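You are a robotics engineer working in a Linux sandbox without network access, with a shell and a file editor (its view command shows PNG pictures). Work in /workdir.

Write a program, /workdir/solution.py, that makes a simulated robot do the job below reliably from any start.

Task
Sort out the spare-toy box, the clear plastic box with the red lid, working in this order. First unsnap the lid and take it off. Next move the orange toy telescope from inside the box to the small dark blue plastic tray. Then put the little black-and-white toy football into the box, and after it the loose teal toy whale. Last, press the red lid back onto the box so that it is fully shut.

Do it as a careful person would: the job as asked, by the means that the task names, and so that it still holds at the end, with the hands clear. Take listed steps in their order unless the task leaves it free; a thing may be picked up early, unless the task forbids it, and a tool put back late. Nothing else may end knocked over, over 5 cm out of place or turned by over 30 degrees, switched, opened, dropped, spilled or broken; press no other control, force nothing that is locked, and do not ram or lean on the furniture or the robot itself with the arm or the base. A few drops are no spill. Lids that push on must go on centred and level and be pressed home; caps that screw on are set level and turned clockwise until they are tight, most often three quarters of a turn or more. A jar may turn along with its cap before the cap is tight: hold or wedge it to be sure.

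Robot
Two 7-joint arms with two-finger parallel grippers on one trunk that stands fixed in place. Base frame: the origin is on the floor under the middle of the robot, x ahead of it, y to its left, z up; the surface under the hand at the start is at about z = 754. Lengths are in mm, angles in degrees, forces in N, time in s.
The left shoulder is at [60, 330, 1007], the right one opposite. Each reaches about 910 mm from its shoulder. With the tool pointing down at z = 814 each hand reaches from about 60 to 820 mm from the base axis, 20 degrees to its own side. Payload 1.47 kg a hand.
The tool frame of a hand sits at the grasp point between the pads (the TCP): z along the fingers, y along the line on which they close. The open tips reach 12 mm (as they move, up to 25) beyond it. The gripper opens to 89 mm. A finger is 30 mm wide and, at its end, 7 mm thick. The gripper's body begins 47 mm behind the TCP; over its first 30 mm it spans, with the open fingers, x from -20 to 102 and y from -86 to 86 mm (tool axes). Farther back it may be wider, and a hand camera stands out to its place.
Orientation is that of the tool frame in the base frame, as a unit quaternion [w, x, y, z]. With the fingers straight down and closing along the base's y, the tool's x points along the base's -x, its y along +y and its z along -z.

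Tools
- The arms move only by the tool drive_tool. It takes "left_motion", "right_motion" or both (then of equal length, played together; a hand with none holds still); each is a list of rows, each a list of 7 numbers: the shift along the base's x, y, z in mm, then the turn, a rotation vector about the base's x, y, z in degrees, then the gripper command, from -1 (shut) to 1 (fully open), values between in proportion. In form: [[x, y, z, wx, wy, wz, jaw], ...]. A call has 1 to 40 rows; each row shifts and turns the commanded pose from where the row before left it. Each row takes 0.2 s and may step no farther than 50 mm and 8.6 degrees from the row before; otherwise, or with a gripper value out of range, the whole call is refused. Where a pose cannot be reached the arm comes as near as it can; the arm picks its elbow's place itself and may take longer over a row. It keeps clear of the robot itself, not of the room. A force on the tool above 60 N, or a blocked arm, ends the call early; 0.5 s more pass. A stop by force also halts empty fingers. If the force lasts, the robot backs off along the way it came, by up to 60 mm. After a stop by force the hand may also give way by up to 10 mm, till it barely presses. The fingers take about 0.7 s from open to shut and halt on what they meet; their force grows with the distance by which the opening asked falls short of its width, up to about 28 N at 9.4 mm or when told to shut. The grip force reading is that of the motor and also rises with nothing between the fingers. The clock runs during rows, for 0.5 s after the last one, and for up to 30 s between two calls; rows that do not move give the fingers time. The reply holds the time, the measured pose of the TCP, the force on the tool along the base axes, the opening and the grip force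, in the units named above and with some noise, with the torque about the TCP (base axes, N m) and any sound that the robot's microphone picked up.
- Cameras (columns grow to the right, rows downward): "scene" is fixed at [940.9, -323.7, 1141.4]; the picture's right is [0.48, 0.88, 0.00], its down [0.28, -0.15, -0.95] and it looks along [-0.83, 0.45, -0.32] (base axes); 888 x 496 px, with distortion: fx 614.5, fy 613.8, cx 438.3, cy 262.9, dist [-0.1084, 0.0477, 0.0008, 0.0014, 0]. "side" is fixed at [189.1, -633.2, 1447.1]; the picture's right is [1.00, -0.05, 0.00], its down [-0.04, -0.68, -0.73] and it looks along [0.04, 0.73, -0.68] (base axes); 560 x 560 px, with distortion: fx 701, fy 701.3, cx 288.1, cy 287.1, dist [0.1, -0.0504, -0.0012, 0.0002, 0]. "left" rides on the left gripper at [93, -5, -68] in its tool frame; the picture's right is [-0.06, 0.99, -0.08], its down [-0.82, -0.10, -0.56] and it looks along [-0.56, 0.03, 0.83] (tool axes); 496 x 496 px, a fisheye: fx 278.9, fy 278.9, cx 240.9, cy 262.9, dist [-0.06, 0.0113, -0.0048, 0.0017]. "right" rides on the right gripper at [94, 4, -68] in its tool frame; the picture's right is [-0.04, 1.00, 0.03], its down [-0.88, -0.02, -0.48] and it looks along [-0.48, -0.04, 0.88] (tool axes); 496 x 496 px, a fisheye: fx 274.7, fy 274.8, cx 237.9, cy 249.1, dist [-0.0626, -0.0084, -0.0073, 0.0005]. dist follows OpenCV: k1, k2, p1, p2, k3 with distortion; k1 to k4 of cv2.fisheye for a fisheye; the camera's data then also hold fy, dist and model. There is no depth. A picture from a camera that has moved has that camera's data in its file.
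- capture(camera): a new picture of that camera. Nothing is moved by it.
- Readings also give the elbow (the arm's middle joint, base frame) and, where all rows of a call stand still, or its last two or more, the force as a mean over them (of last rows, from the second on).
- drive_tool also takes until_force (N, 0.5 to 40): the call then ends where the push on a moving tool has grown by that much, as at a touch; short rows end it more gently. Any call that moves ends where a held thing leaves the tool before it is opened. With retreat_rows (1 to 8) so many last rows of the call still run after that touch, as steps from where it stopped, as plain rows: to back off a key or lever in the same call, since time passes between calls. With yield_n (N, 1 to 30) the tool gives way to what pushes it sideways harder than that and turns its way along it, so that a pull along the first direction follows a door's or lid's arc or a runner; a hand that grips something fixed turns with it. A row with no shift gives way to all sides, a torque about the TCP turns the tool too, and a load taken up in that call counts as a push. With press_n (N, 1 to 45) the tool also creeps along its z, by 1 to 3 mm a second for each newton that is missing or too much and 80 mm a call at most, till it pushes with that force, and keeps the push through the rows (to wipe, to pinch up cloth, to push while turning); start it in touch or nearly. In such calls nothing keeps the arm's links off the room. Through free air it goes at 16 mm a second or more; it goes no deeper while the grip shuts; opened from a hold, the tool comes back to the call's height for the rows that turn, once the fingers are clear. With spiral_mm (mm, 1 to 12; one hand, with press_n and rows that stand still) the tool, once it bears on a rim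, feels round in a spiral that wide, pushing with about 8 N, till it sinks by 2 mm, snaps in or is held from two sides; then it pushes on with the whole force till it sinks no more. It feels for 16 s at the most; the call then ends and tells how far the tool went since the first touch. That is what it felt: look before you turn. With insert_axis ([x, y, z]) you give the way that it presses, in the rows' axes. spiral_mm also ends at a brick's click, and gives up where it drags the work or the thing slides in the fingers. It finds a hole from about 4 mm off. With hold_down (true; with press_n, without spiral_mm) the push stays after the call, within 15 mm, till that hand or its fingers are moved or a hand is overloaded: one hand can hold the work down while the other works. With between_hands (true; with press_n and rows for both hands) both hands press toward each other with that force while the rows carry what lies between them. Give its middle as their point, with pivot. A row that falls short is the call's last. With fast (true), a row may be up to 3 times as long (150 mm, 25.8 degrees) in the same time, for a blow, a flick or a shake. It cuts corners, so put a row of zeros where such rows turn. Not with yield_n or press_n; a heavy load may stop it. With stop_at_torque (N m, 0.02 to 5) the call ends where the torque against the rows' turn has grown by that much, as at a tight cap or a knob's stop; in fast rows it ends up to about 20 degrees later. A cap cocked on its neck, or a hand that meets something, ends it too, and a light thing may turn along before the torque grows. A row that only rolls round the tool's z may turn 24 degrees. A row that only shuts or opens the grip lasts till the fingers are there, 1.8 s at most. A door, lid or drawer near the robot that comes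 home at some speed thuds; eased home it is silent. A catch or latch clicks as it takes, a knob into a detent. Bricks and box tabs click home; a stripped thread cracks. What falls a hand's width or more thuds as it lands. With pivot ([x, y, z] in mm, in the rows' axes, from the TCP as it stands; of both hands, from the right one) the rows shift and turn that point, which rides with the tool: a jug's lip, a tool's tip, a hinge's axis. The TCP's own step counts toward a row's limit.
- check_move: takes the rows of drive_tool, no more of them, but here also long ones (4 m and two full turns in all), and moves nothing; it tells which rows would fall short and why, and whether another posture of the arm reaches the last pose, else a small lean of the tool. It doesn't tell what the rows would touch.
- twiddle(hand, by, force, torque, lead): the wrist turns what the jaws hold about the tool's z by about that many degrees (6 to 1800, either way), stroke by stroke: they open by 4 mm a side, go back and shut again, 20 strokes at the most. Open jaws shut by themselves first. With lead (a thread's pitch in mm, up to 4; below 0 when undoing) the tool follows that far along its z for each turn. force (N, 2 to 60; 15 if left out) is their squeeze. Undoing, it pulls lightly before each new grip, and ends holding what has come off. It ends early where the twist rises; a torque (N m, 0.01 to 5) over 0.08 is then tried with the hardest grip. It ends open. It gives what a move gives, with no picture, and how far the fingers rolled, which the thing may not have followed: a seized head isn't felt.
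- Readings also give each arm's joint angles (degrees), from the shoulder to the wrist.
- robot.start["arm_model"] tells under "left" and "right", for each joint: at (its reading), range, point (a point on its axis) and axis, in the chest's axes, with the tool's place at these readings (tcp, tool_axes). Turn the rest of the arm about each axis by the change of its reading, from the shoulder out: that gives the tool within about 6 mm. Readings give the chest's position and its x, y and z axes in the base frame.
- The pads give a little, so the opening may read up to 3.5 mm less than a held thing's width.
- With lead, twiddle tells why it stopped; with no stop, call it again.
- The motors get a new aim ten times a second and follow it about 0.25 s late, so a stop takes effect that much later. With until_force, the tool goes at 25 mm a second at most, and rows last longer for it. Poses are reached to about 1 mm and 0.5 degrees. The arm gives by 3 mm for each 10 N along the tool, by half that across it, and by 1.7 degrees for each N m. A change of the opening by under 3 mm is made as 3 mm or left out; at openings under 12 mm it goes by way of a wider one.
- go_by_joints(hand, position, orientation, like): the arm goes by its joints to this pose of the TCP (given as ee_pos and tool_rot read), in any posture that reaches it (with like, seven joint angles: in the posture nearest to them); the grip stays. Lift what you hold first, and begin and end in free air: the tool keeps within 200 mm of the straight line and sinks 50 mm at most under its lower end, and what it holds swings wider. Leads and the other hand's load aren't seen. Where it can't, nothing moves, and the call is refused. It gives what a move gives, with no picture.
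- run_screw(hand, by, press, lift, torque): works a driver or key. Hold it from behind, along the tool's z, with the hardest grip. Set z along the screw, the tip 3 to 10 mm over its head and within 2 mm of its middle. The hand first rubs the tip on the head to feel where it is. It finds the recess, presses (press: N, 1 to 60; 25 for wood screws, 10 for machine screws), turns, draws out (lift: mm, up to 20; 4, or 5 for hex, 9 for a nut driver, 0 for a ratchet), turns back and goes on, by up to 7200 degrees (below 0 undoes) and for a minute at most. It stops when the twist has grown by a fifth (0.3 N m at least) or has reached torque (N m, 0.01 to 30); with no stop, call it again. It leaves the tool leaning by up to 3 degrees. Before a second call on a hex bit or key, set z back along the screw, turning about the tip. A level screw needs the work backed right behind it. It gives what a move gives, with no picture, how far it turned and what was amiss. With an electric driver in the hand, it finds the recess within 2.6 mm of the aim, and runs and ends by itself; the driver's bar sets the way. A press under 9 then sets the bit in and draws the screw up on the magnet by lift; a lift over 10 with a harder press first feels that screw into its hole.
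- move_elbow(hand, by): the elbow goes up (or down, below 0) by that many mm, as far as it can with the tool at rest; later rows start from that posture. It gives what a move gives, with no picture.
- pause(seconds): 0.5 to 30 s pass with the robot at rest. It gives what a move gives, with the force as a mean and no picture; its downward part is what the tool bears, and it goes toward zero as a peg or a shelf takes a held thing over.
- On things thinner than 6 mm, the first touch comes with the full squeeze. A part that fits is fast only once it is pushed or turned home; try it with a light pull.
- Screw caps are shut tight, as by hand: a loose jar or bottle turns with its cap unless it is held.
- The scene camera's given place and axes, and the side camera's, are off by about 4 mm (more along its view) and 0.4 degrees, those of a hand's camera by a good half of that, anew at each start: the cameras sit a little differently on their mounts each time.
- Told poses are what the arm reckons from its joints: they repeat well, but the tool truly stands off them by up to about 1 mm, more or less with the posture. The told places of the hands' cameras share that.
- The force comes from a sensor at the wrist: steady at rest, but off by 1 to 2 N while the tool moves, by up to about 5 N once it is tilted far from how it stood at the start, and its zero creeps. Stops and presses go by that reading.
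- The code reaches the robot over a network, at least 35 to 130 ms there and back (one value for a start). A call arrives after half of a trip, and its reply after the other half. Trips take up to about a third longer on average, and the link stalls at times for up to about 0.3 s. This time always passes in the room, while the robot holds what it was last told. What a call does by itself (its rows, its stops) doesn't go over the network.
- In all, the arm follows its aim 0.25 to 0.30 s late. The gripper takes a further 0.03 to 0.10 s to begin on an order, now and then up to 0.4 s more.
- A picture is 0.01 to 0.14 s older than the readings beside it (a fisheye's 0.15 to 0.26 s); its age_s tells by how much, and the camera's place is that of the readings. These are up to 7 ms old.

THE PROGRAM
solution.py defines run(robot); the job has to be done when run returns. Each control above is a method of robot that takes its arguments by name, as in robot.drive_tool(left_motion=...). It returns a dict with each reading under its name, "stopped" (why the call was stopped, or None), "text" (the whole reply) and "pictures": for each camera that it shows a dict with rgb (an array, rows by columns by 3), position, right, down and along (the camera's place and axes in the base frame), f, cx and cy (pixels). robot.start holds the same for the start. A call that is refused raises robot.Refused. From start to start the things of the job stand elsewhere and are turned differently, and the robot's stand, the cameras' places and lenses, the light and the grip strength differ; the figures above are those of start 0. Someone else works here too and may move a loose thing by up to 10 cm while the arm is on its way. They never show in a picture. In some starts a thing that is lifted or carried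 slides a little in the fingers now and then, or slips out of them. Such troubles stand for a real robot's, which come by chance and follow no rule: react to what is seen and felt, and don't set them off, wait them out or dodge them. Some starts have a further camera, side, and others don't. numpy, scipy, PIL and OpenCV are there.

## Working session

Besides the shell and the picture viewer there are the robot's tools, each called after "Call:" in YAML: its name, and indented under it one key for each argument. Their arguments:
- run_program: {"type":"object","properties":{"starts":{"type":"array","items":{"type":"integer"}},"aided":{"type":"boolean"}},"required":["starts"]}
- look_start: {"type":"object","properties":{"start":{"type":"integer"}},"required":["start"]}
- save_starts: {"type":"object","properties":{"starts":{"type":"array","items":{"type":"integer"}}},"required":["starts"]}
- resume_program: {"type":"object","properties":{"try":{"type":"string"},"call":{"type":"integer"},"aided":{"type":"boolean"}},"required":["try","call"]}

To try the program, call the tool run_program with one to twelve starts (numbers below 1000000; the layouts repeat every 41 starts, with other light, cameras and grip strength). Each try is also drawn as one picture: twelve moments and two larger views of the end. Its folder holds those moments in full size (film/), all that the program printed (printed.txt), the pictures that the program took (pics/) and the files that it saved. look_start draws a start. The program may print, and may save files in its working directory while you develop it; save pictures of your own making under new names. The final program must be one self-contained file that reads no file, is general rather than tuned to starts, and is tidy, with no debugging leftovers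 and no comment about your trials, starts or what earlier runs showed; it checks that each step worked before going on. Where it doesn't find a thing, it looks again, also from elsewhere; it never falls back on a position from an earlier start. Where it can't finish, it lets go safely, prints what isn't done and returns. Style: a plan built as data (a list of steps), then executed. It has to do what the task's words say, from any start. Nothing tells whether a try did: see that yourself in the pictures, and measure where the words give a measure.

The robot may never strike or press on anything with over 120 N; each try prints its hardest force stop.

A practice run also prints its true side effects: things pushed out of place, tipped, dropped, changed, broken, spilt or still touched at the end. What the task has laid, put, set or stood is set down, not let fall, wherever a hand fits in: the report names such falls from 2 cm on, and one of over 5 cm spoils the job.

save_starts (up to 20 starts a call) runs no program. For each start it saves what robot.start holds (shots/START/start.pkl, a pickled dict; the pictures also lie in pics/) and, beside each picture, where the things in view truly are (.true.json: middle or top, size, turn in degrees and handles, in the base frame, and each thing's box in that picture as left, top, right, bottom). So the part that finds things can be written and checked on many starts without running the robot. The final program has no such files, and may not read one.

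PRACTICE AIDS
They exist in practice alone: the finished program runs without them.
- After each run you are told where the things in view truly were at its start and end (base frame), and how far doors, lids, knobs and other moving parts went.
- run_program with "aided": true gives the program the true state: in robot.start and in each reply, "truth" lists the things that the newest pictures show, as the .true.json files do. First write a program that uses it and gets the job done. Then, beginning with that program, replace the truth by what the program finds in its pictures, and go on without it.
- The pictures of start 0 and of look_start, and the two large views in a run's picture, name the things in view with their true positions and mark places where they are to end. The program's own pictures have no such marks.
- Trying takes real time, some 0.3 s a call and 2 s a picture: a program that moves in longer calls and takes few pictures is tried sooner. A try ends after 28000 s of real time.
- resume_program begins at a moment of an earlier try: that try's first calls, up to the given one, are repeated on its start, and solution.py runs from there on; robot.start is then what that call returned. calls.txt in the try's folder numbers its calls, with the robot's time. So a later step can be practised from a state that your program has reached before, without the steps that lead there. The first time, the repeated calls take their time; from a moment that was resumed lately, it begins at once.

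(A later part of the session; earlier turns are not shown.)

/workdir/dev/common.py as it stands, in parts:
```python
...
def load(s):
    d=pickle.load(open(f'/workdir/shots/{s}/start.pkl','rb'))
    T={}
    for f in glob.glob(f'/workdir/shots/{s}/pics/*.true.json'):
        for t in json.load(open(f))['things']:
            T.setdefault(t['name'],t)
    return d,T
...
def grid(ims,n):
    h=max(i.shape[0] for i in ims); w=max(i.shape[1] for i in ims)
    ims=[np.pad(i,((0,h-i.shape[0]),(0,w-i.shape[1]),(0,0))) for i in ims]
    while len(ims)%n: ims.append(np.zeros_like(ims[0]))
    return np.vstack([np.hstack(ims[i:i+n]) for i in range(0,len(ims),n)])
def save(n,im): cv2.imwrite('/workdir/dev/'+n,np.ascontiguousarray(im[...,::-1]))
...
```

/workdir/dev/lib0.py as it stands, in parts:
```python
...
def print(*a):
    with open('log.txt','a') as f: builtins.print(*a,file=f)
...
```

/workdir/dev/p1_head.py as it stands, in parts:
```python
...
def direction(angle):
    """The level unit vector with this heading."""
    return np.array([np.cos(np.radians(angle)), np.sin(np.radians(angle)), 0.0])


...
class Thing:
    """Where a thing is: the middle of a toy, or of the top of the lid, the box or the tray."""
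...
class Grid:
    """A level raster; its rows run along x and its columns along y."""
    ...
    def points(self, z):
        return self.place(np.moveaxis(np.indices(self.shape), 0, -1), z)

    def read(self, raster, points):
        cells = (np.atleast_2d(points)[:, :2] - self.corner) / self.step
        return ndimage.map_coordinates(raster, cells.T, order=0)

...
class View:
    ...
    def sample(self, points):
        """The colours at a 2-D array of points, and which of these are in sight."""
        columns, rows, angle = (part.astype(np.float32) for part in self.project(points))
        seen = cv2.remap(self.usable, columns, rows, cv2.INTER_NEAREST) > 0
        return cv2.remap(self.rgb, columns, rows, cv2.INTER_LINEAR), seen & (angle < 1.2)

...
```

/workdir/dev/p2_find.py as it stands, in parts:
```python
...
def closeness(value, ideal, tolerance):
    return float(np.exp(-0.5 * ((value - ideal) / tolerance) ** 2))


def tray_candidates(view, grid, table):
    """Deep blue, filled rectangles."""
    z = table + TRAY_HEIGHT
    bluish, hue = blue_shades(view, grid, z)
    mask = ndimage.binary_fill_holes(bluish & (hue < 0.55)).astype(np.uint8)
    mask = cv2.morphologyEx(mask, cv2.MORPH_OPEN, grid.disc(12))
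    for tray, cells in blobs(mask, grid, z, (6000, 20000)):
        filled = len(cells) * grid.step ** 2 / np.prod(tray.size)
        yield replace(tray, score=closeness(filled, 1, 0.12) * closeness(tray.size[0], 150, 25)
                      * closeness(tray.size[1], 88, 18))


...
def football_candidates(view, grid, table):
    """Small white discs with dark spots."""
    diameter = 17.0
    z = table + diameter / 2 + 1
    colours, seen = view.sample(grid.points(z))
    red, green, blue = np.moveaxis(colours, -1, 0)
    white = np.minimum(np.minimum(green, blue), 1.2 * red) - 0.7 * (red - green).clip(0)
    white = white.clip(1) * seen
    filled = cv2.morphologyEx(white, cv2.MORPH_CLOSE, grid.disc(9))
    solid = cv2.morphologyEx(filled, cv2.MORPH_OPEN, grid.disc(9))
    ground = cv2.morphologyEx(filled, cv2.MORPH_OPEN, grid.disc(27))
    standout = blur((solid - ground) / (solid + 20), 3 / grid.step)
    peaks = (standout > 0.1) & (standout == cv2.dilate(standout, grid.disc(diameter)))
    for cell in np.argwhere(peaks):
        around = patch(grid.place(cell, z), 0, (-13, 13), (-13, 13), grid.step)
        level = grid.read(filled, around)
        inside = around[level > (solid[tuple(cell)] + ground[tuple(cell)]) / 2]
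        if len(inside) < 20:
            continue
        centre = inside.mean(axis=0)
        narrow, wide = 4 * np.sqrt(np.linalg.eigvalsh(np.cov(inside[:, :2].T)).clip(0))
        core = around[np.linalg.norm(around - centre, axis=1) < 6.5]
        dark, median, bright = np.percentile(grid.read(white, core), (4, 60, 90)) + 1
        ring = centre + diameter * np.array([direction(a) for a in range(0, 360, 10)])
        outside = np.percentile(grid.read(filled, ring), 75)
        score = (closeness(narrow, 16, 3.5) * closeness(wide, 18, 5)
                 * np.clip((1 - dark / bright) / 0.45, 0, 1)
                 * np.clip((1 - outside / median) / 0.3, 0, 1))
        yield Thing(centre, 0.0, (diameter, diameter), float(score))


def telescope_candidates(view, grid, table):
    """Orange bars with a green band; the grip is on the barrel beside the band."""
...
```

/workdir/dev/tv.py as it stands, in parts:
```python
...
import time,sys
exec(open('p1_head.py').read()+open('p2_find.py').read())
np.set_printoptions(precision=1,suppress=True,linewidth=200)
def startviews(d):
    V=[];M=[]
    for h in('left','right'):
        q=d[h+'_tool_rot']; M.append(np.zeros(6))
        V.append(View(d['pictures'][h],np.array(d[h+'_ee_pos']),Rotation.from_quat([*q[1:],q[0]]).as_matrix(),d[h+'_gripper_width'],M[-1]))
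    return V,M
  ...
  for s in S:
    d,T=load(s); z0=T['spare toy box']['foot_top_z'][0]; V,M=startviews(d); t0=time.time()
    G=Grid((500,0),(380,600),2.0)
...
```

View /workdir/dev/a.png

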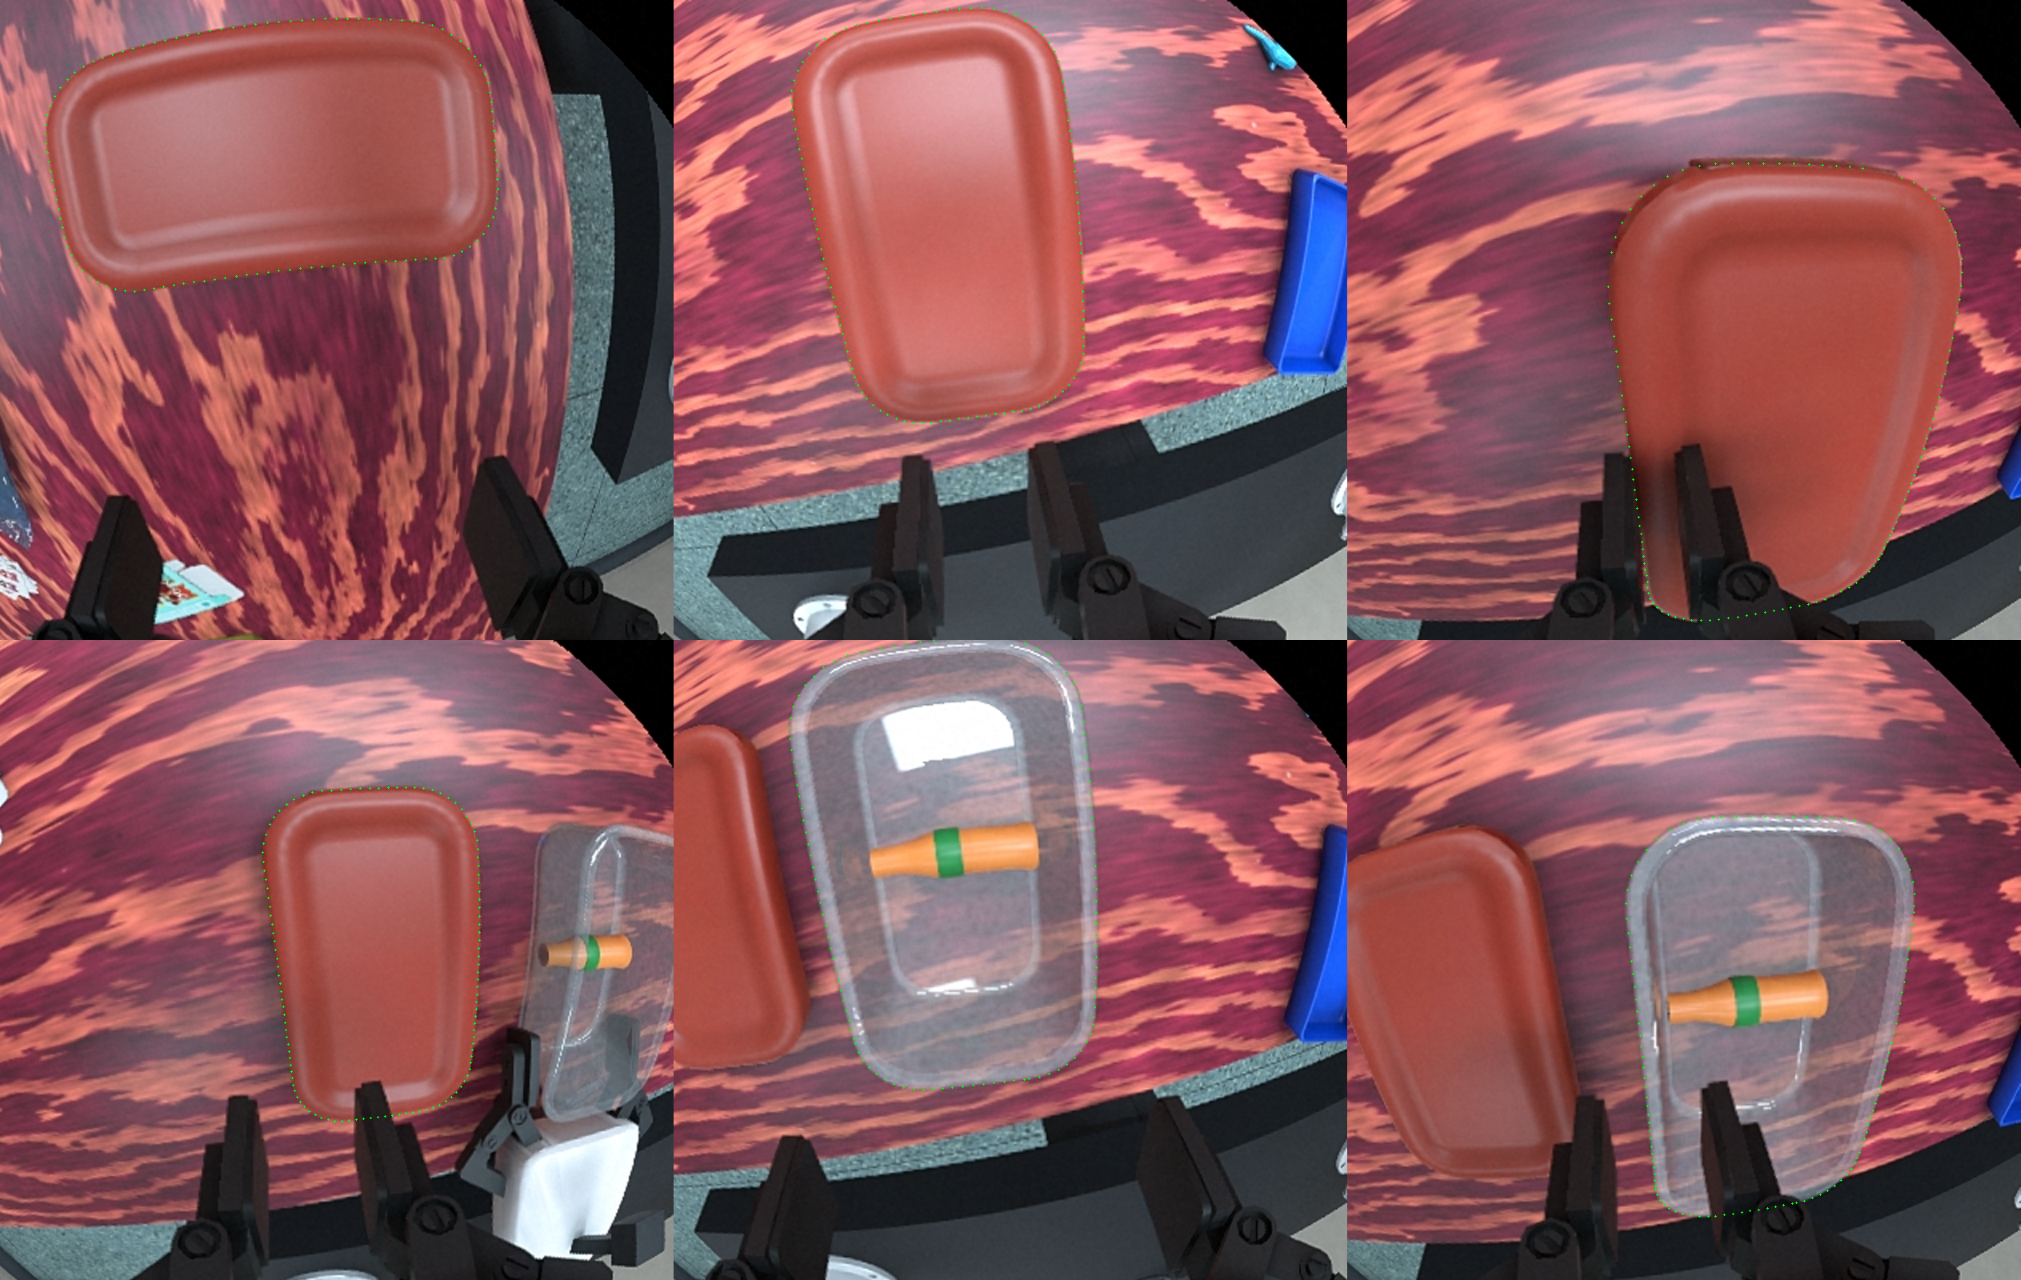

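```bash
cd /workdir/dev && ./lg 006 | grep -v TRUTH | cut -c1-170 | head -60; ./lg 011 | cut -c1-190 | sed -n 1,48p
```

```text
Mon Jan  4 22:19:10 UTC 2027
 left 3.6 p [530.9 109.2 919.7] F [0.4 0.1 0.1] T [-0.02 0.05 0] w 88.8 g 0.1 
 left 6.7 p [453.1 208 917.8] F [-0.1 -0.6 -0.3] T [0.09 -0.01 0] w 88.8 g 0 
 left 9.9 p [382.5 126.6 919] F [0.2 0.1 0.1] T [0 0.02 -0.01] w 25.5 g 0.1 
 left 12.4 p [446.2 160.6 855.1] F [0 -0.2 0] T [0.04 0 0.01] w 26 g 0.2 
touch left 14.6 p [446.7 160.7 847.5] F [0 -0.1 0.4] T [0.02 0.02 0.01] w 26 g 0.1 TOUCH
shut left 15.6 p [446.7 160.4 848] F [-0.3 -0.7 1.6] T [-0.01 -0.01 0] w 12 g 19.8 
 right 18.8 p [329.9 -200.1 999.9] F [0.5 0.1 -0.1] T [0 0.05 0.01] w 88.8 g 0.1 
 right 21.8 p [329.9 -149.3 949.4] F [0 0.1 0.1] T [-0.02 -0.02 0] w 88.8 g 0 
[14 -29.1 18 145.8 9.6 62.4 24.8]
 right 24.3 p [313.2 13 869.5] F [-1 -2.9 -2.1] T [0.14 -0.36 0.43] w 88.8 g 0 
[-15.3 -67.9 100.2 148.7 -3.7 24 100]
 right 26.8 p [328 133.6 848.7] F [-1.7 -2.8 -1.8] T [0.15 -0.37 0.43] w 88.8 g 0 
[-52.1 -42.7 127.7 118.7 -52.4 47 132.5]
 right 28.8 p [332.7 131.4 783.3] F [-1.5 -2.9 -2.2] T [0.14 -0.39 0.42] w 88.8 g 0.1 
 right 31 p [384.5 126.3 783.1] F [-1.5 -2.7 -2.1] T [0.12 -0.38 0.39] w 88.8 g 0.1 
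[-61.6 -54.5 129.8 114.8 -53.6 37.2 137.7]
 right 32.7 p [384.2 126.2 783.6] F [-1.8 -3.1 -2.1] T [0.29 -0.53 0.47] w 78.4 g 19.5 
 left 35.9 p [445.8 161.4 855.2] F [0.4 -0.4 -0.4] T [0.03 -0.03 0.02] w 12 g 20.2 None ['heard: pop']
 right 35.9 p [384.1 126.5 783.5] F [-2.1 -2.9 -2] T [0.15 -0.4 0.4] w 78.4 g 20.2 None ['heard: pop']
 left 37.1 p [446.8 161.4 877.5] F [0 -0.1 -0.4] T [0.03 -0.01 0] w 12 g 20.1 
 left 39.4 p [462 284.4 877] F [0 -0.3 -0.4] T [0.05 -0.01 0.01] w 12 g 19.5 
 left 40.5 p [462.3 285.3 807.6] F [0.2 -0.4 -0.4] T [0.07 0.02 0] w 12 g 19.9 
lid down left 41.6 p [462 285 806.6] F [-0.2 -0.1 0.7] T [0.03 0.06 0] w 12 g 20.1 TOUCH
 left 42.7 p [462 285.1 806.5] F [-0.1 -0.1 -0.2] T [0 -0.01 0] w 26 g 0 
 left 43.9 p [461.4 285.3 897.3] F [-0.4 -0.3 -0.1] T [0.04 -0.05 0] w 26 g 0 
 right 45.1 p [384.3 126.2 783.5] F [-1.5 -2.8 -2.2] T [0.14 -0.38 0.41] w 88.8 g 0.1 
 right 46.5 p [328 132.7 789.1] F [-1.4 -3.2 -2] T [0.16 -0.38 0.47] w 88.8 g 0 
 right 47.6 p [327.8 132.5 869] F [-1.3 -3.2 -2.2] T [0.16 -0.39 0.47] w 88.8 g 0 
 right 50 p [328.8 -149.4 950.2] F [-0.1 0.1 -0.1] T [-0.03 -0.04 -0.02] w 88.8 g 0.1 
 left 52.5 p [382.4 127.1 888.7] F [-0.1 -0.1 -0.1] T [0.02 -0.03 0] w 88.8 g 0.1 
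 left 55 p [447.4 161.2 863.9] F [-0.1 -0.1 0] T [0.02 -0.01 0.01] w 25.5 g 0 
 left 56.6 p [462 285.9 866.8] F [0.3 0.1 0.2] T [0.02 0.02 0] w 25.5 g 0.1 
 left 57.7 p [461.5 284.6 814] F [-0.3 0.2 -0.2] T [-0.04 -0.04 0.01] w 25.5 g 0.1 
touch left 60.5 p [461.6 284 802.3] F [-0.1 0 0.3] T [0.01 0 0.01] w 25.5 g 0 TOUCH
shut left 61.5 p [462.2 283.7 804.2] F [-0.3 -0.7 2.9] T [-0.19 0.23 0.05] w 12 g 19.7 
 left 62.6 p [461.5 283.9 882.2] F [-0.2 -0.2 -0.9] T [0.03 -0.04 0] w 12 g 20.2 
 left 63.4 p [456.2 237.1 877.9] F [-0.2 -0.1 -0.1] T [0.01 -0.03 -0.01] w 0 g 17.6 stopped in row 2 (left hand): the held thing left the tool; the comman []
on box left 68.2 p [456.1 236.7 847.7] F [-0.1 -0.2 0] T [0.03 -0.01 0] w 0 g 16.3 
 left 69.3 p [456.1 236.7 847.7] F [-0.1 -0.4 -0.1] T [0.05 -0.02 0.01] w 26 g 0.1 
 left 70.3 p [456.1 237.6 863.4] F [0.1 -0.3 0.1] T [0.04 0 0] w 26 g 0 
 left 71.7 p [442 118.1 863.1] F [-0.1 -0.1 -0.1] T [0.02 -0.01 0] w 0 g 16.1 
touch left 76.3 p [441.7 117.8 833.4] F [-0.2 -0.2 0] T [0.03 -0.04 0] w 0 g 16.1 
 left 77.4 p [442.7 119 831.6] F [-0.1 -0.2 -0.2] T [0.02 -0.03 0.01] w 0 g 16.2 
 left 78.4 p [442.5 118.7 830.3] F [-0.2 -0.1 -0.2] T [0.02 -0.03 0.01] w 0 g 16.5 
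 left 79.5 p [442.4 118.9 828.1] F [-0.2 -0.1 -0.1] T [0.02 -0.04 0] w 0 g 16.6 
 left 80.5 p [442.4 118.9 827.3] F [-0.3 -0.1 0] T [0.02 -0.05 0] w 0 g 16.3 
 left 81.7 p [442.4 118.9 825.4] F [-0.3 -0.2 -0.1] T [0.03 -0.05 0.01] w 0 g 16.2 
 left 82.8 p [441.9 117.9 823.5] F [-0.1 0 -0.1] T [-0.01 -0.02 0.02] w 0 g 16.3 
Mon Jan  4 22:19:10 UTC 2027
 left 58.5 p [463.2 284 814.5] F [-0.3 0.1 0] T [0.01 -0.04 0.01] w 20.7 g 0.1 
touch left 61.4 p [463.7 284.1 801.6] F [-0.4 -0.1 0.6] T [0.02 -0.05 -0.01] w 20.7 g 0 TOUCH
 left 62.2 p [463.9 284.2 801.4] F [-0.4 0.1 2.1] T [0.01 -0.02 -0.02] w 20.7 g 0 
shut left 63.2 p [464.1 283.9 801.4] F [-0.3 -0.5 2.1] T [-0.06 -0.2 -0.03] w 12 g 20.7 
   TRUTH lid [456 242 773] 173 4 [758 787]
 left 64.2 p [462.6 284 815.3] F [-0.4 -0.3 -0.5] T [0.05 -0.06 0] w 12 g 19.4 
 left 65.3 p [463.1 283.8 881.3] F [-0.2 -0.2 -0.7] T [0.05 -0.04 0.01] w 12 g 19.9 
   TRUTH lid [458 242 852] 173 1 [843 862]
 left 66.8 p [447.2 161.1 877.6] F [-0.1 -0.2 -0.5] T [0.04 -0.02 0.01] w 12 g 19.5 
   TRUTH spare toy box [442 119 789] 173 0 [759 819]
   TRUTH lid [441 119 849] 173 1 [839 858]
 left 67.8 p [448.1 161.8 868] F [-0.1 -0.1 -0.6] T [0.04 -0.02 0] w 12 g 20.3 
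CASE -2 2 0
 left 68.7 p [445.9 163.1 867.6] F [-0.1 -0.2 -0.4] T [0.04 -0.01 0.01] w 12 g 20.5 
ON left 71.2 p [446.2 162.9 857.3] F [-0.7 -0.2 0.4] T [0.03 -0.12 0] w 12 g 19.9 TOUCH
   TRUTH spare toy box [442 119 789] 173 0 [759 819]
   TRUTH lid [441 120 828] 173 1 [819 838]
 left 72.3 p [446.2 162.9 857.3] F [-0.3 -0.3 -0.1] T [0.04 -0.05 0.01] w 22.1 g 0.1 
 left 73.2 p [445.9 163 871.9] F [-0.3 -0.1 -0.3] T [0.02 -0.04 -0.01] w 22.1 g 0 
   TRUTH spare toy box [442 119 789] 173 0 [759 819]
   TRUTH lid [441 122 827] 173 10 [807 848]
 left 74.3 p [442.4 118.3 867.3] F [0 -0.2 0] T [0.03 0 0.01] w 0 g 15.4 
touch left 76.9 p [442.7 118.4 856.3] F [0.1 0 0.4] T [0 -0.01 0] w 0 g 14.1 TOUCH
RUB left 80.5 p [442.7 118.2 848.2] F [-0.2 -0.1 0] T [0.02 -0.04 0.01] w 0 g 15.4 
   TRUTH spare toy box [440 118 789] 173 0 [759 819]
   TRUTH lid [440 118 819] 173 0 [811 828]
 left 81.6 p [442.2 118.9 862.7] F [-0.2 -0.1 -0.2] T [0.01 -0.05 0] w 0 g 15.5 
 left 82.7 p [445.2 160.9 862.7] F [-0.1 0 -0.2] T [0 -0.03 0.01] w 20.7 g 0.1 
touch left 85.5 p [445.4 160 848.5] F [-0.2 -0.1 0.4] T [0.02 -0.03 0] w 20.7 g 0.1 TOUCH
 left 86.6 p [445.4 159.9 848.7] F [-0.2 -0.3 0.9] T [0.08 -0.04 0.01] w 12 g 19.6 
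 left 88 p [445.6 160.4 872.3] F [-0.1 0 -0.4] T [0.03 -0.02 -0.01] w 12 g 19.7 
CASE 2.5 -2 0
 left 89 p [447.7 157.7 871.6] F [-0.2 0.1 -0.5] T [0 -0.04 0.01] w 12 g 19.8 
ON left 90.7 p [447.5 158 867.2] F [-0.1 0.2 0.4] T [0.02 0.06 -0.02] w 12 g 19.9 TOUCH
   TRUTH spare toy box [440 118 789] 173 0 [759 819]
   TRUTH lid [442 116 838] 173 0 [829 847]
 left 91.8 p [447.6 157.9 867.2] F [-0.1 -0.2 -0.2] T [0.03 -0.02 0.01] w 22.1 g 0 
 left 92.7 p [447.2 158 882.4] F [-0.1 -0.4 -0.1] T [0.05 -0.03 0] w 22.1 g 0.1 
   TRUTH spare toy box [440 118 789] 173 0 [759 819]
   TRUTH lid [441 116 825] 173 7 [807 844]
 left 93.8 p [440.8 118 866.2] F [0 -0.1 0.1] T [0 -0.02 0.02] w 0 g 15.5 
touch left 96.4 p [441 118.4 855.4] F [-0.4 0 0.7] T [0.01 0 0.01] w 0 g 15.6 TOUCH
RUB left 100.1 p [440.7 118.2 850.4] F [-0.3 0 0] T [0 -0.05 0.01] w 0 g 15.2 
   TRUTH spare toy box [442 117 789] 173 0 [759 819]
   TRUTH lid [442 117 819] 173 0 [811 828]
 left 101 p [440.3 118.9 864.6] F [-0.2 -0.1 -0.2] T [0.02 -0.04 0] w 0 g 15.4 
 left 102.1 p [447.2 159.2 862.8] F [-0.2 -0.1 -0.1] T [0.02 -0.03 0] w 20.7 g 0 
```

```bash
cd /workdir/dev && python3 - <<'E'
from common import *
for s in S:
    d,T=load(s); b=T['spare toy box']; a=(b['yaw']+90)%180-90; c=np.array(b['centre'][:2]); u=np.array([np.cos(np.radians(a)),np.sin(np.radians(a))]); v=np.array([-u[1],u[0]])
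    f=lambda t:np.array(t.get('centre',t.get('top'))[:2])
    uv=lambda t:np.round([(f(t)-c)@u,(f(t)-c)@v]).astype(int)
    r=lambda t:int(np.hypot(*(f(t)-[60,-330])))
    fl=[f(t).astype(int) for n,t in T.items() if 'flask' in n and 'lid' not in n and 'cap' not in n][:1]
    print(s,'box',c.astype(int),int(a),r(b),'tray',f(T['toy tray']).astype(int),uv(T['toy tray']),int(T['toy tray']['yaw']),'ball',uv(T['toy football']),r(T['toy football']),'whale',uv(T['toy whale']),r(T['toy whale']),T['toy whale']['tilt'],'L',np.round(d['left_ee_pos']).astype(int),'R',np.round(d['right_ee_pos']).astype(int),*fl)
E
```

```text
0 box [359 164] 14 577 tray [ 305 -182] [-136 -323] -130 ball [-168 -136] 362 whale [ -28 -102] 488 0 L [ 449  290 1031] R [ 378 -103 1131]
1 box [526 190] -14 698 tray [ 436 -129] [ -10 -331] -153 ball [ -94 -135] 535 whale [ 158 -350] 553 0 L [ 381  263 1097] R [ 435 -162 1061] [ 722 -265]
2 box [373  51] -8 493 tray [ 257 -164] [ -85 -229] -16 ball [  67 -246] 367 whale [  41 -298] 322 0 L [ 383   83 1131] R [ 480 -302 1030] [ 662 -482]
3 box [434  29] -3 518 tray [ 308 -145] [-117 -180] -72 ball [-106 -297] 261 whale [ -81 -344] 275 0 L [ 378  104 1100] R [ 433 -361 1088] [ 654 -424]
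4 box [423  85] 13 551 tray [ 463 -283] [ -44 -368] -104 ball [ -91 -129] 405 whale [  43 -137] 524 0 L [ 359  156 1126] R [ 355 -165 1110] [ 645 -461]
5 box [442 130] -23 597 tray [346 -28] [ -27 -183] -101 ball [ 107 -327] 371 whale [ 130 -372] 362 0 L [ 348  178 1129] R [ 360 -156 1123] [ 706 -396]
6 box [442 119] -7 589 tray [ 360 -126] [ -52 -253] 166 ball [  16 -377] 359 whale [ 101 -210] 510 0 L [ 421  191 1040] R [ 365 -141 1117]
7 box [420  45] -20 519 tray [ 341 -220] [  16 -276] 2 ball [ 180 -341] 412 whale [ 166 -216] 456 0 L [ 449  112 1032] R [ 357 -294 1104]
8 box [402 179] 20 613 tray [ 511 -179] [ -20 -374] 159 ball [-163 -368] 333 whale [ -23 -109] 536 0 L [ 382  261 1125] R [ 448 -116 1041] [ 699 -237]
9 box [570 208] -11 741 tray [ 438 -201] [ -52 -427] 72 ball [ 137 -363] 595 whale [  51 -255] 581 0 L [ 347  182 1127] R [ 379  -99 1127]
10 box [450 174] 4 637 tray [532  37] [  72 -142] -153 ball [-98 -75] 516 whale [  88 -335] 531 0 L [ 376  270 1069] R [ 498  -56 1103] [ 796 -286]
11 box [411 112] -16 564 tray [364 -82] [   8 -199] 28 ball [ 127 -251] 436 whale [ 113 -149] 497 0 L [ 407  220 1068] R [ 361 -151 1094] [ 623 -338]
12 box [412 164] -10 606 tray [ 403 -178] [  51 -338] 168 ball [ -28 -122] 485 whale [  49 -223] 449 0 L [ 419  302 1050] R [ 369 -130 1095]
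13 box [392  20] -14 482 tray [ 248 -120] [-106 -171] -87 ball [  30 -240] 322 whale [  89 -380] 328 0 L [ 382   83 1061] R [ 456 -389 1038] [ 588 -441]
14 box [538 184] -5 701 tray [ 655 -163] [ 147 -335] 132 ball [-111 -282] 420 whale [ -52 -222] 503 0 L [ 331  209 1142] R [ 381  -92 1120]
15 box [428 160] 22 612 tray [376  -7] [-111 -135] 81 ball [-151 -351] 375 whale [  -5 -110] 559 0 L [ 518  342 1094] R [ 450 -110 1031] [ 660 -290]
16 box [433 154] -12 611 tray [ 357 -125] [ -16 -289] -90 ball [  63 -419] 353 whale [ 115 -319] 444 0 L [ 359  157 1135] R [ 410 -215 1082] [ 795 -252]
17 box [445 163] -9 625 tray [ 363 -221] [ -21 -392] -78 ball [ 117 -401] 445 whale [ 134 -184] 568 0 L [ 366  138 1083] R [ 449 -208 1060] [ 776 -259]
18 box [426 134] 13 590 tray [ 482 -135] [  -6 -275] -172 ball [-130 -352] 331 whale [-144 -112] 409 0 L [ 367  137 1130] R [ 354 -167 1109] [ 666 -327]
19 box [392  42] -13 498 tray [ 301 -193] [ -36 -249] -105 ball [  74 -208] 388 whale [  80 -342] 333 0 L [ 380   94 1132] R [ 388 -317 1081] [ 619 -385]
20 box [432 127] 8 589 tray [350 -16] [-101 -130] -97 ball [ -23 -371] 410 whale [  22 -246] 479 0 L [ 420  196 1081] R [ 376 -108 1076] [ 704 -315]
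21 box [382 174] 3 598 tray [ 335 -198] [ -66 -369] 30 ball [-23 -72] 526 whale [ -21 -231] 414 0 L [ 399  234 1054] R [ 453  -94 1051] [ 709 -341]
22 box [422  33] -17 512 tray [ 339 -289] [  15 -332] -21 ball [ 135 -244] 429 whale [ 123 -152] 471 0 L [ 381   89 1108] R [ 501 -336 1050] [ 629 -459]
24 box [413 178] 18 618 tray [389  16] [ -73 -147] -31 ball [ 74 -72] 642 whale [-121 -316] 376 0 L [ 365  285 1130] R [ 502  -84 1032] [ 767 -262]
25 box [412  76] -23 537 tray [ 353 -209] [  57 -285] 90 ball [-83 -61] 457 whale [ -18 -184] 359 0 L [ 367  138 1084] R [ 415 -204 1082] [ 650 -482]
26 box [387  92] 5 533 tray [ 304 -252] [-113 -335] 90 ball [  21 -347] 385 whale [  17 -230] 412 0 L [ 372  123 1077] R [ 353 -170 1107] [ 663 -369]
28 box [413 103] 4 558 tray [ 475 -141] [  45 -248] 108 ball [ 33 -79] 528 whale [ -40 -370] 344 0 L [ 371  123 1080] R [ 415 -205 1029] [ 724 -309]
29 box [392  83] -3 529 tray [ 320 -300] [ -52 -386] -62 ball [ 102 -385] 414 whale [  94 -119] 509 0 L [ 385   75 1066] R [ 448 -253 1058] [ 622 -371]
```

```bash
cd /workdir/dev && cat > t4.py <<'E'
from tv import *
import common
ims=[]
for s in S:
    d,T=load(s); z0=T['spare toy box']['foot_top_z'][0]; V,M=startviews(d)
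    for v in V:
        c,seen=v.sample(Grid(T['toy football']['centre'],24,.4).points(z0+9))
        if seen[60,60]:
            im=c.astype('uint8'); cv2.putText(im,str(s),(0,12),0,.45,(0,255,0)); ims.append(im)
save('a.png',common.grid(ims,12))
print({s:load(s)[1]['lid']['yaw'] for s in S})
E
python3 t4.py
```

```text
{0: -166.0, 1: 166.0, 2: 172.0, 3: 177.0, 4: -167.0, 5: 157.0, 6: 173.0, 7: 160.0, 8: -160.0, 9: 169.0, 10: -176.0, 11: 164.0, 12: 170.0, 13: 166.0, 14: 175.0, 15: -158.0, 16: 168.0, 17: 171.0, 18: -167.0, 19: 167.0, 20: -172.0, 21: -177.0, 22: 163.0, 24: -162.0, 25: 157.0, 26: -175.0, 28: -176.0, 29: 177.0}
```

View /workdir/dev/a.png

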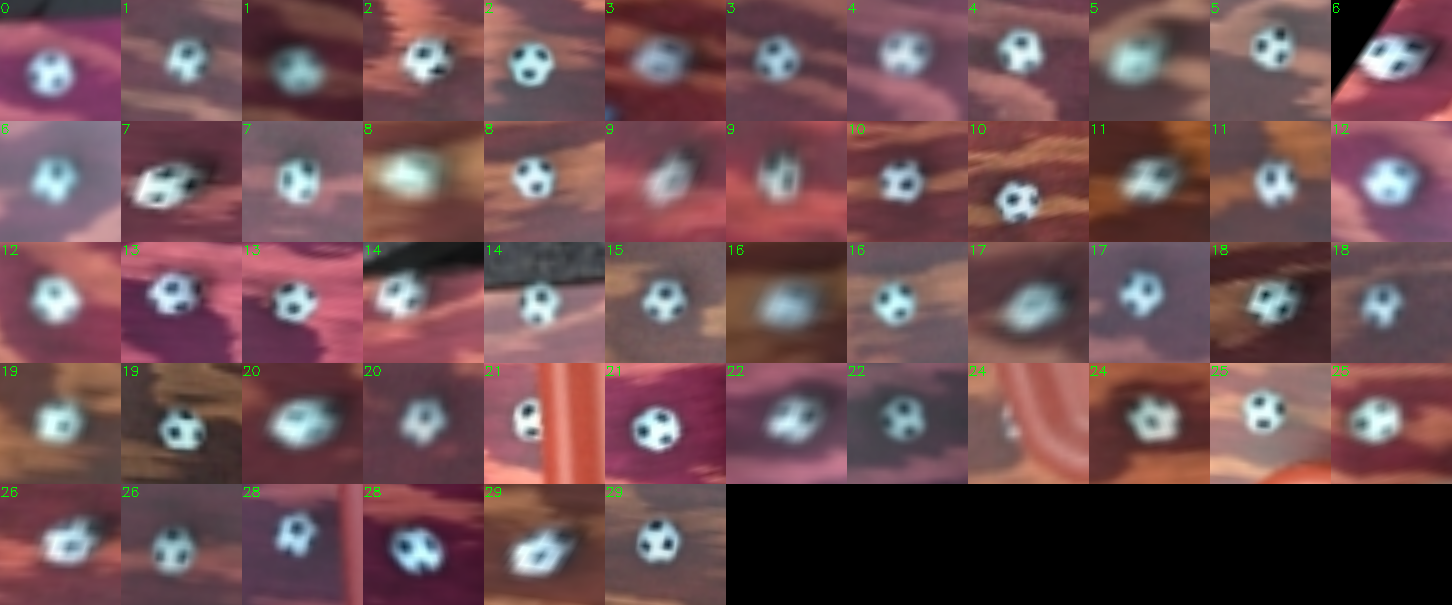

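```bash
cd /workdir/dev && python3 - <<'E'
s=open('p2_find.py').read()
old=s[s.index("        core = around[np.linalg"):s.index("        yield Thing(centre, 0.0, (diameter")]
new='''        core = around[np.linalg.norm(around - centre, axis=1) < 6.5]
        shades = grid.read(white, core)
        dark, median, bright = np.percentile(shades, (4, 60, 90))
        hue = np.median(grid.read(coolness, core)[shades >= median])
        ring = centre + diameter * np.array([direction(a) for a in range(0, 360, 10)])
        outside = np.percentile(grid.read(filled, ring), 75)
        score = (closeness(narrow, 16, 3.5) * closeness(wide, 18, 5)
                 * ramp(dark / (bright + 1), 1.0, 0.55) * ramp(outside / (median + 1), 1.0, 0.7)
                 * ramp(hue, 0.8, 0.95) * ramp(hue, 1.8, 1.5) * ramp(bright, 50, 100)
                 * grid.read(seen, ring).mean() ** 2)
'''
s=s.replace(old,new)
s=s.replace('''    white = white.clip(1) * seen
''','''    white = white.clip(1) * seen
    coolness = green / (red + 1)
''')
s=s.replace('''def tray_candidates(''','''def ramp(value, nothing, full):
    return float(np.clip((value - nothing) / (full - nothing), 0, 1))


def tray_candidates(''')
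open('p2_find.py','w').write(s)
E
python3 tv.py
```

```text
0 dz -0.6 lid [ 1.8 -2.9] -0.1 [169.1  96.6] 0.48 0.75 | 0.66/0.00 e2 0.43/0.00 e2 0.47/0.11 e3
1 dz 0.0 lid [ 3.8 -1.2] 0.2 [170.4  97.4] 0.61 0.90 | 0.90/0.02 e2 0.51/0.02 e6 0.65/0.37 e3
2 dz -5.4 lid [0.5 0.7] 0.3 [171.   97.7] 0.44 0.96 | 0.68/0.00 e3 0.74/0.13 e4 0.98/0.17 e1
3 dz -1.4 lid [ 1.3 -1.8] 0.1 [168.9  96.5] 0.49 0.98 | 0.74/0.00 e3 0.77/0.00 e4 0.75/0.27 e1
4 dz 2.0 lid [-0.6 -1.8] -0.2 [169.2  96.7] 0.57 1.00 | 0.79/0.00 e4 0.59/0.03 e5 0.93/0.09 e2
5 dz 0.6 lid [-1.3 -1.6] 0.0 [168.3  96.2] 0.48 0.95 | 0.92/0.00 e4 0.30/0.25 e4 0.50/0.12 e3
6 dz -1.8 lid [ 0.  -1.6] 0.3 [168.8  96.4] 0.47 0.91 | 0.87/0.00 e2 0.87/0.11 e6 0.50/0.26 e2
7 dz 3.8 lid [-1.1 -0.5] -0.0 [171.4  97.9] 0.53 1.00 | 0.77/0.00 e4 0.82/0.03 e5 0.61/0.43 e4
8 dz 1.2 lid [-2.3 -3.2] -0.4 [170.4  97.4] 0.54 1.00 | 0.83/0.00 e5 0.55/0.02 e6 1.00/0.12 e5
9 dz -2.2 lid [-4.8 -1.3] -0.8 [170.1  97.2] 0.44 0.85 | 0.83/0.00 e9 0.51/0.00 e4 0.22/0.09 e3
10 dz -3.7 lid [ 3.  -2.6] -0.2 [167.4  95.7] 0.59 0.91 | 0.75/0.00 e3 0.88/0.05 e6 0.99/0.11 e3
11 dz -0.3 lid [-1.  -1.2] 0.7 [168.9  96.5] 0.55 1.00 | 0.92/0.00 e3 0.68/0.08 e4 0.97/0.16 e1
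12 dz -0.2 lid [ 0.5 -4.5] 0.4 [169.4  96.8] 0.54 0.95 | 0.76/0.00 e5 0.83/0.03 e7 0.41/0.40 e3
13 dz -0.9 lid [-1.  -2.3] -0.6 [169.7  96.9] 0.49 0.98 | 0.75/0.00 e4 0.37/0.10 e4 1.00/0.20 e2
14 dz -0.7 lid [-1.1 -3.5] -0.6 [169.9  97.1] 0.53 0.91 | 0.65/0.23 e8 0.76/0.00 e6 0.72/0.27 e3
15 dz 4.0 lid [-0.8 -0.5] -0.4 [170.2  97.3] 0.49 0.96 | 0.95/0.00 e2 0.41/0.01 e3 0.00/0.06 e2
16 dz -4.1 lid [ 1.5 -2.2] -0.4 [169.1  96.6] 0.50 0.95 | 0.93/0.00 e2 0.37/0.02 e3 0.89/0.15 e2
17 dz -1.3 lid [-0.1 -0.4] -0.2 [169.8  97. ] 0.52 1.00 | 0.84/0.00 e2 0.50/0.00 e5 0.96/0.19 e2
18 dz -3.1 lid [-1.1 -0.2] 0.7 [168.9  96.5] 0.52 0.95 | 0.79/0.01 e7 0.72/0.00 e2 0.99/0.42 e1
19 dz 1.7 lid [ 0.3 -0.2] 0.4 [170.6  97.5] 0.55 1.00 | 0.93/0.01 e1 0.45/0.07 e6 0.99/0.26 e2
20 dz 1.3 lid [ 0.1 -0.2] 0.4 [169.6  96.9] 0.53 1.00 | 0.90/0.00 e1 0.66/0.06 e8 0.54/0.27 e1
21 dz -1.8 lid [ 0.2 -3.3] 0.2 [169.8  97. ] 0.48 0.98 | 0.79/0.00 e2 0.98/0.02 e2 0.83/0.07 e3
22 dz -5.7 lid [-1.6 -0.9] -0.6 [169.4  96.8] 0.48 0.93 | 0.91/0.21 e3 0.54/0.06 e5 0.96/0.16 e2
24 dz 3.4 lid [-0.4 -1.5] 0.0 [170.2  97.3] 0.50 0.99 | 0.94/0.01 e2 0.82/0.01 e1 0.55/0.42 e1
25 dz 1.7 lid [-0.5 -1.7] -0.4 [170.9  97.7] 0.56 0.98 | 0.98/0.00 e4 0.94/0.08 e4 0.62/0.16 e3
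26 dz -1.5 lid [ 1.9 -1. ] -0.4 [169.2  96.7] 0.47 1.00 | 0.86/0.00 e7 0.63/0.07 e1 0.95/0.37 e3
28 dz 0.4 lid [-0.4 -2.1] -0.0 [170.2  97.3] 0.52 0.95 | 0.86/0.00 e5 0.56/0.27 e2 0.96/0.17 e3
29 dz -1.3 lid [-0.1  0.7] 0.0 [171.2  97.9] 0.48 1.00 | 0.95/0.00 e1 0.70/0.00 e5 0.99/0.11 e3
0.23303937911987305 0.7205204963684082 1.3363587856292725
```

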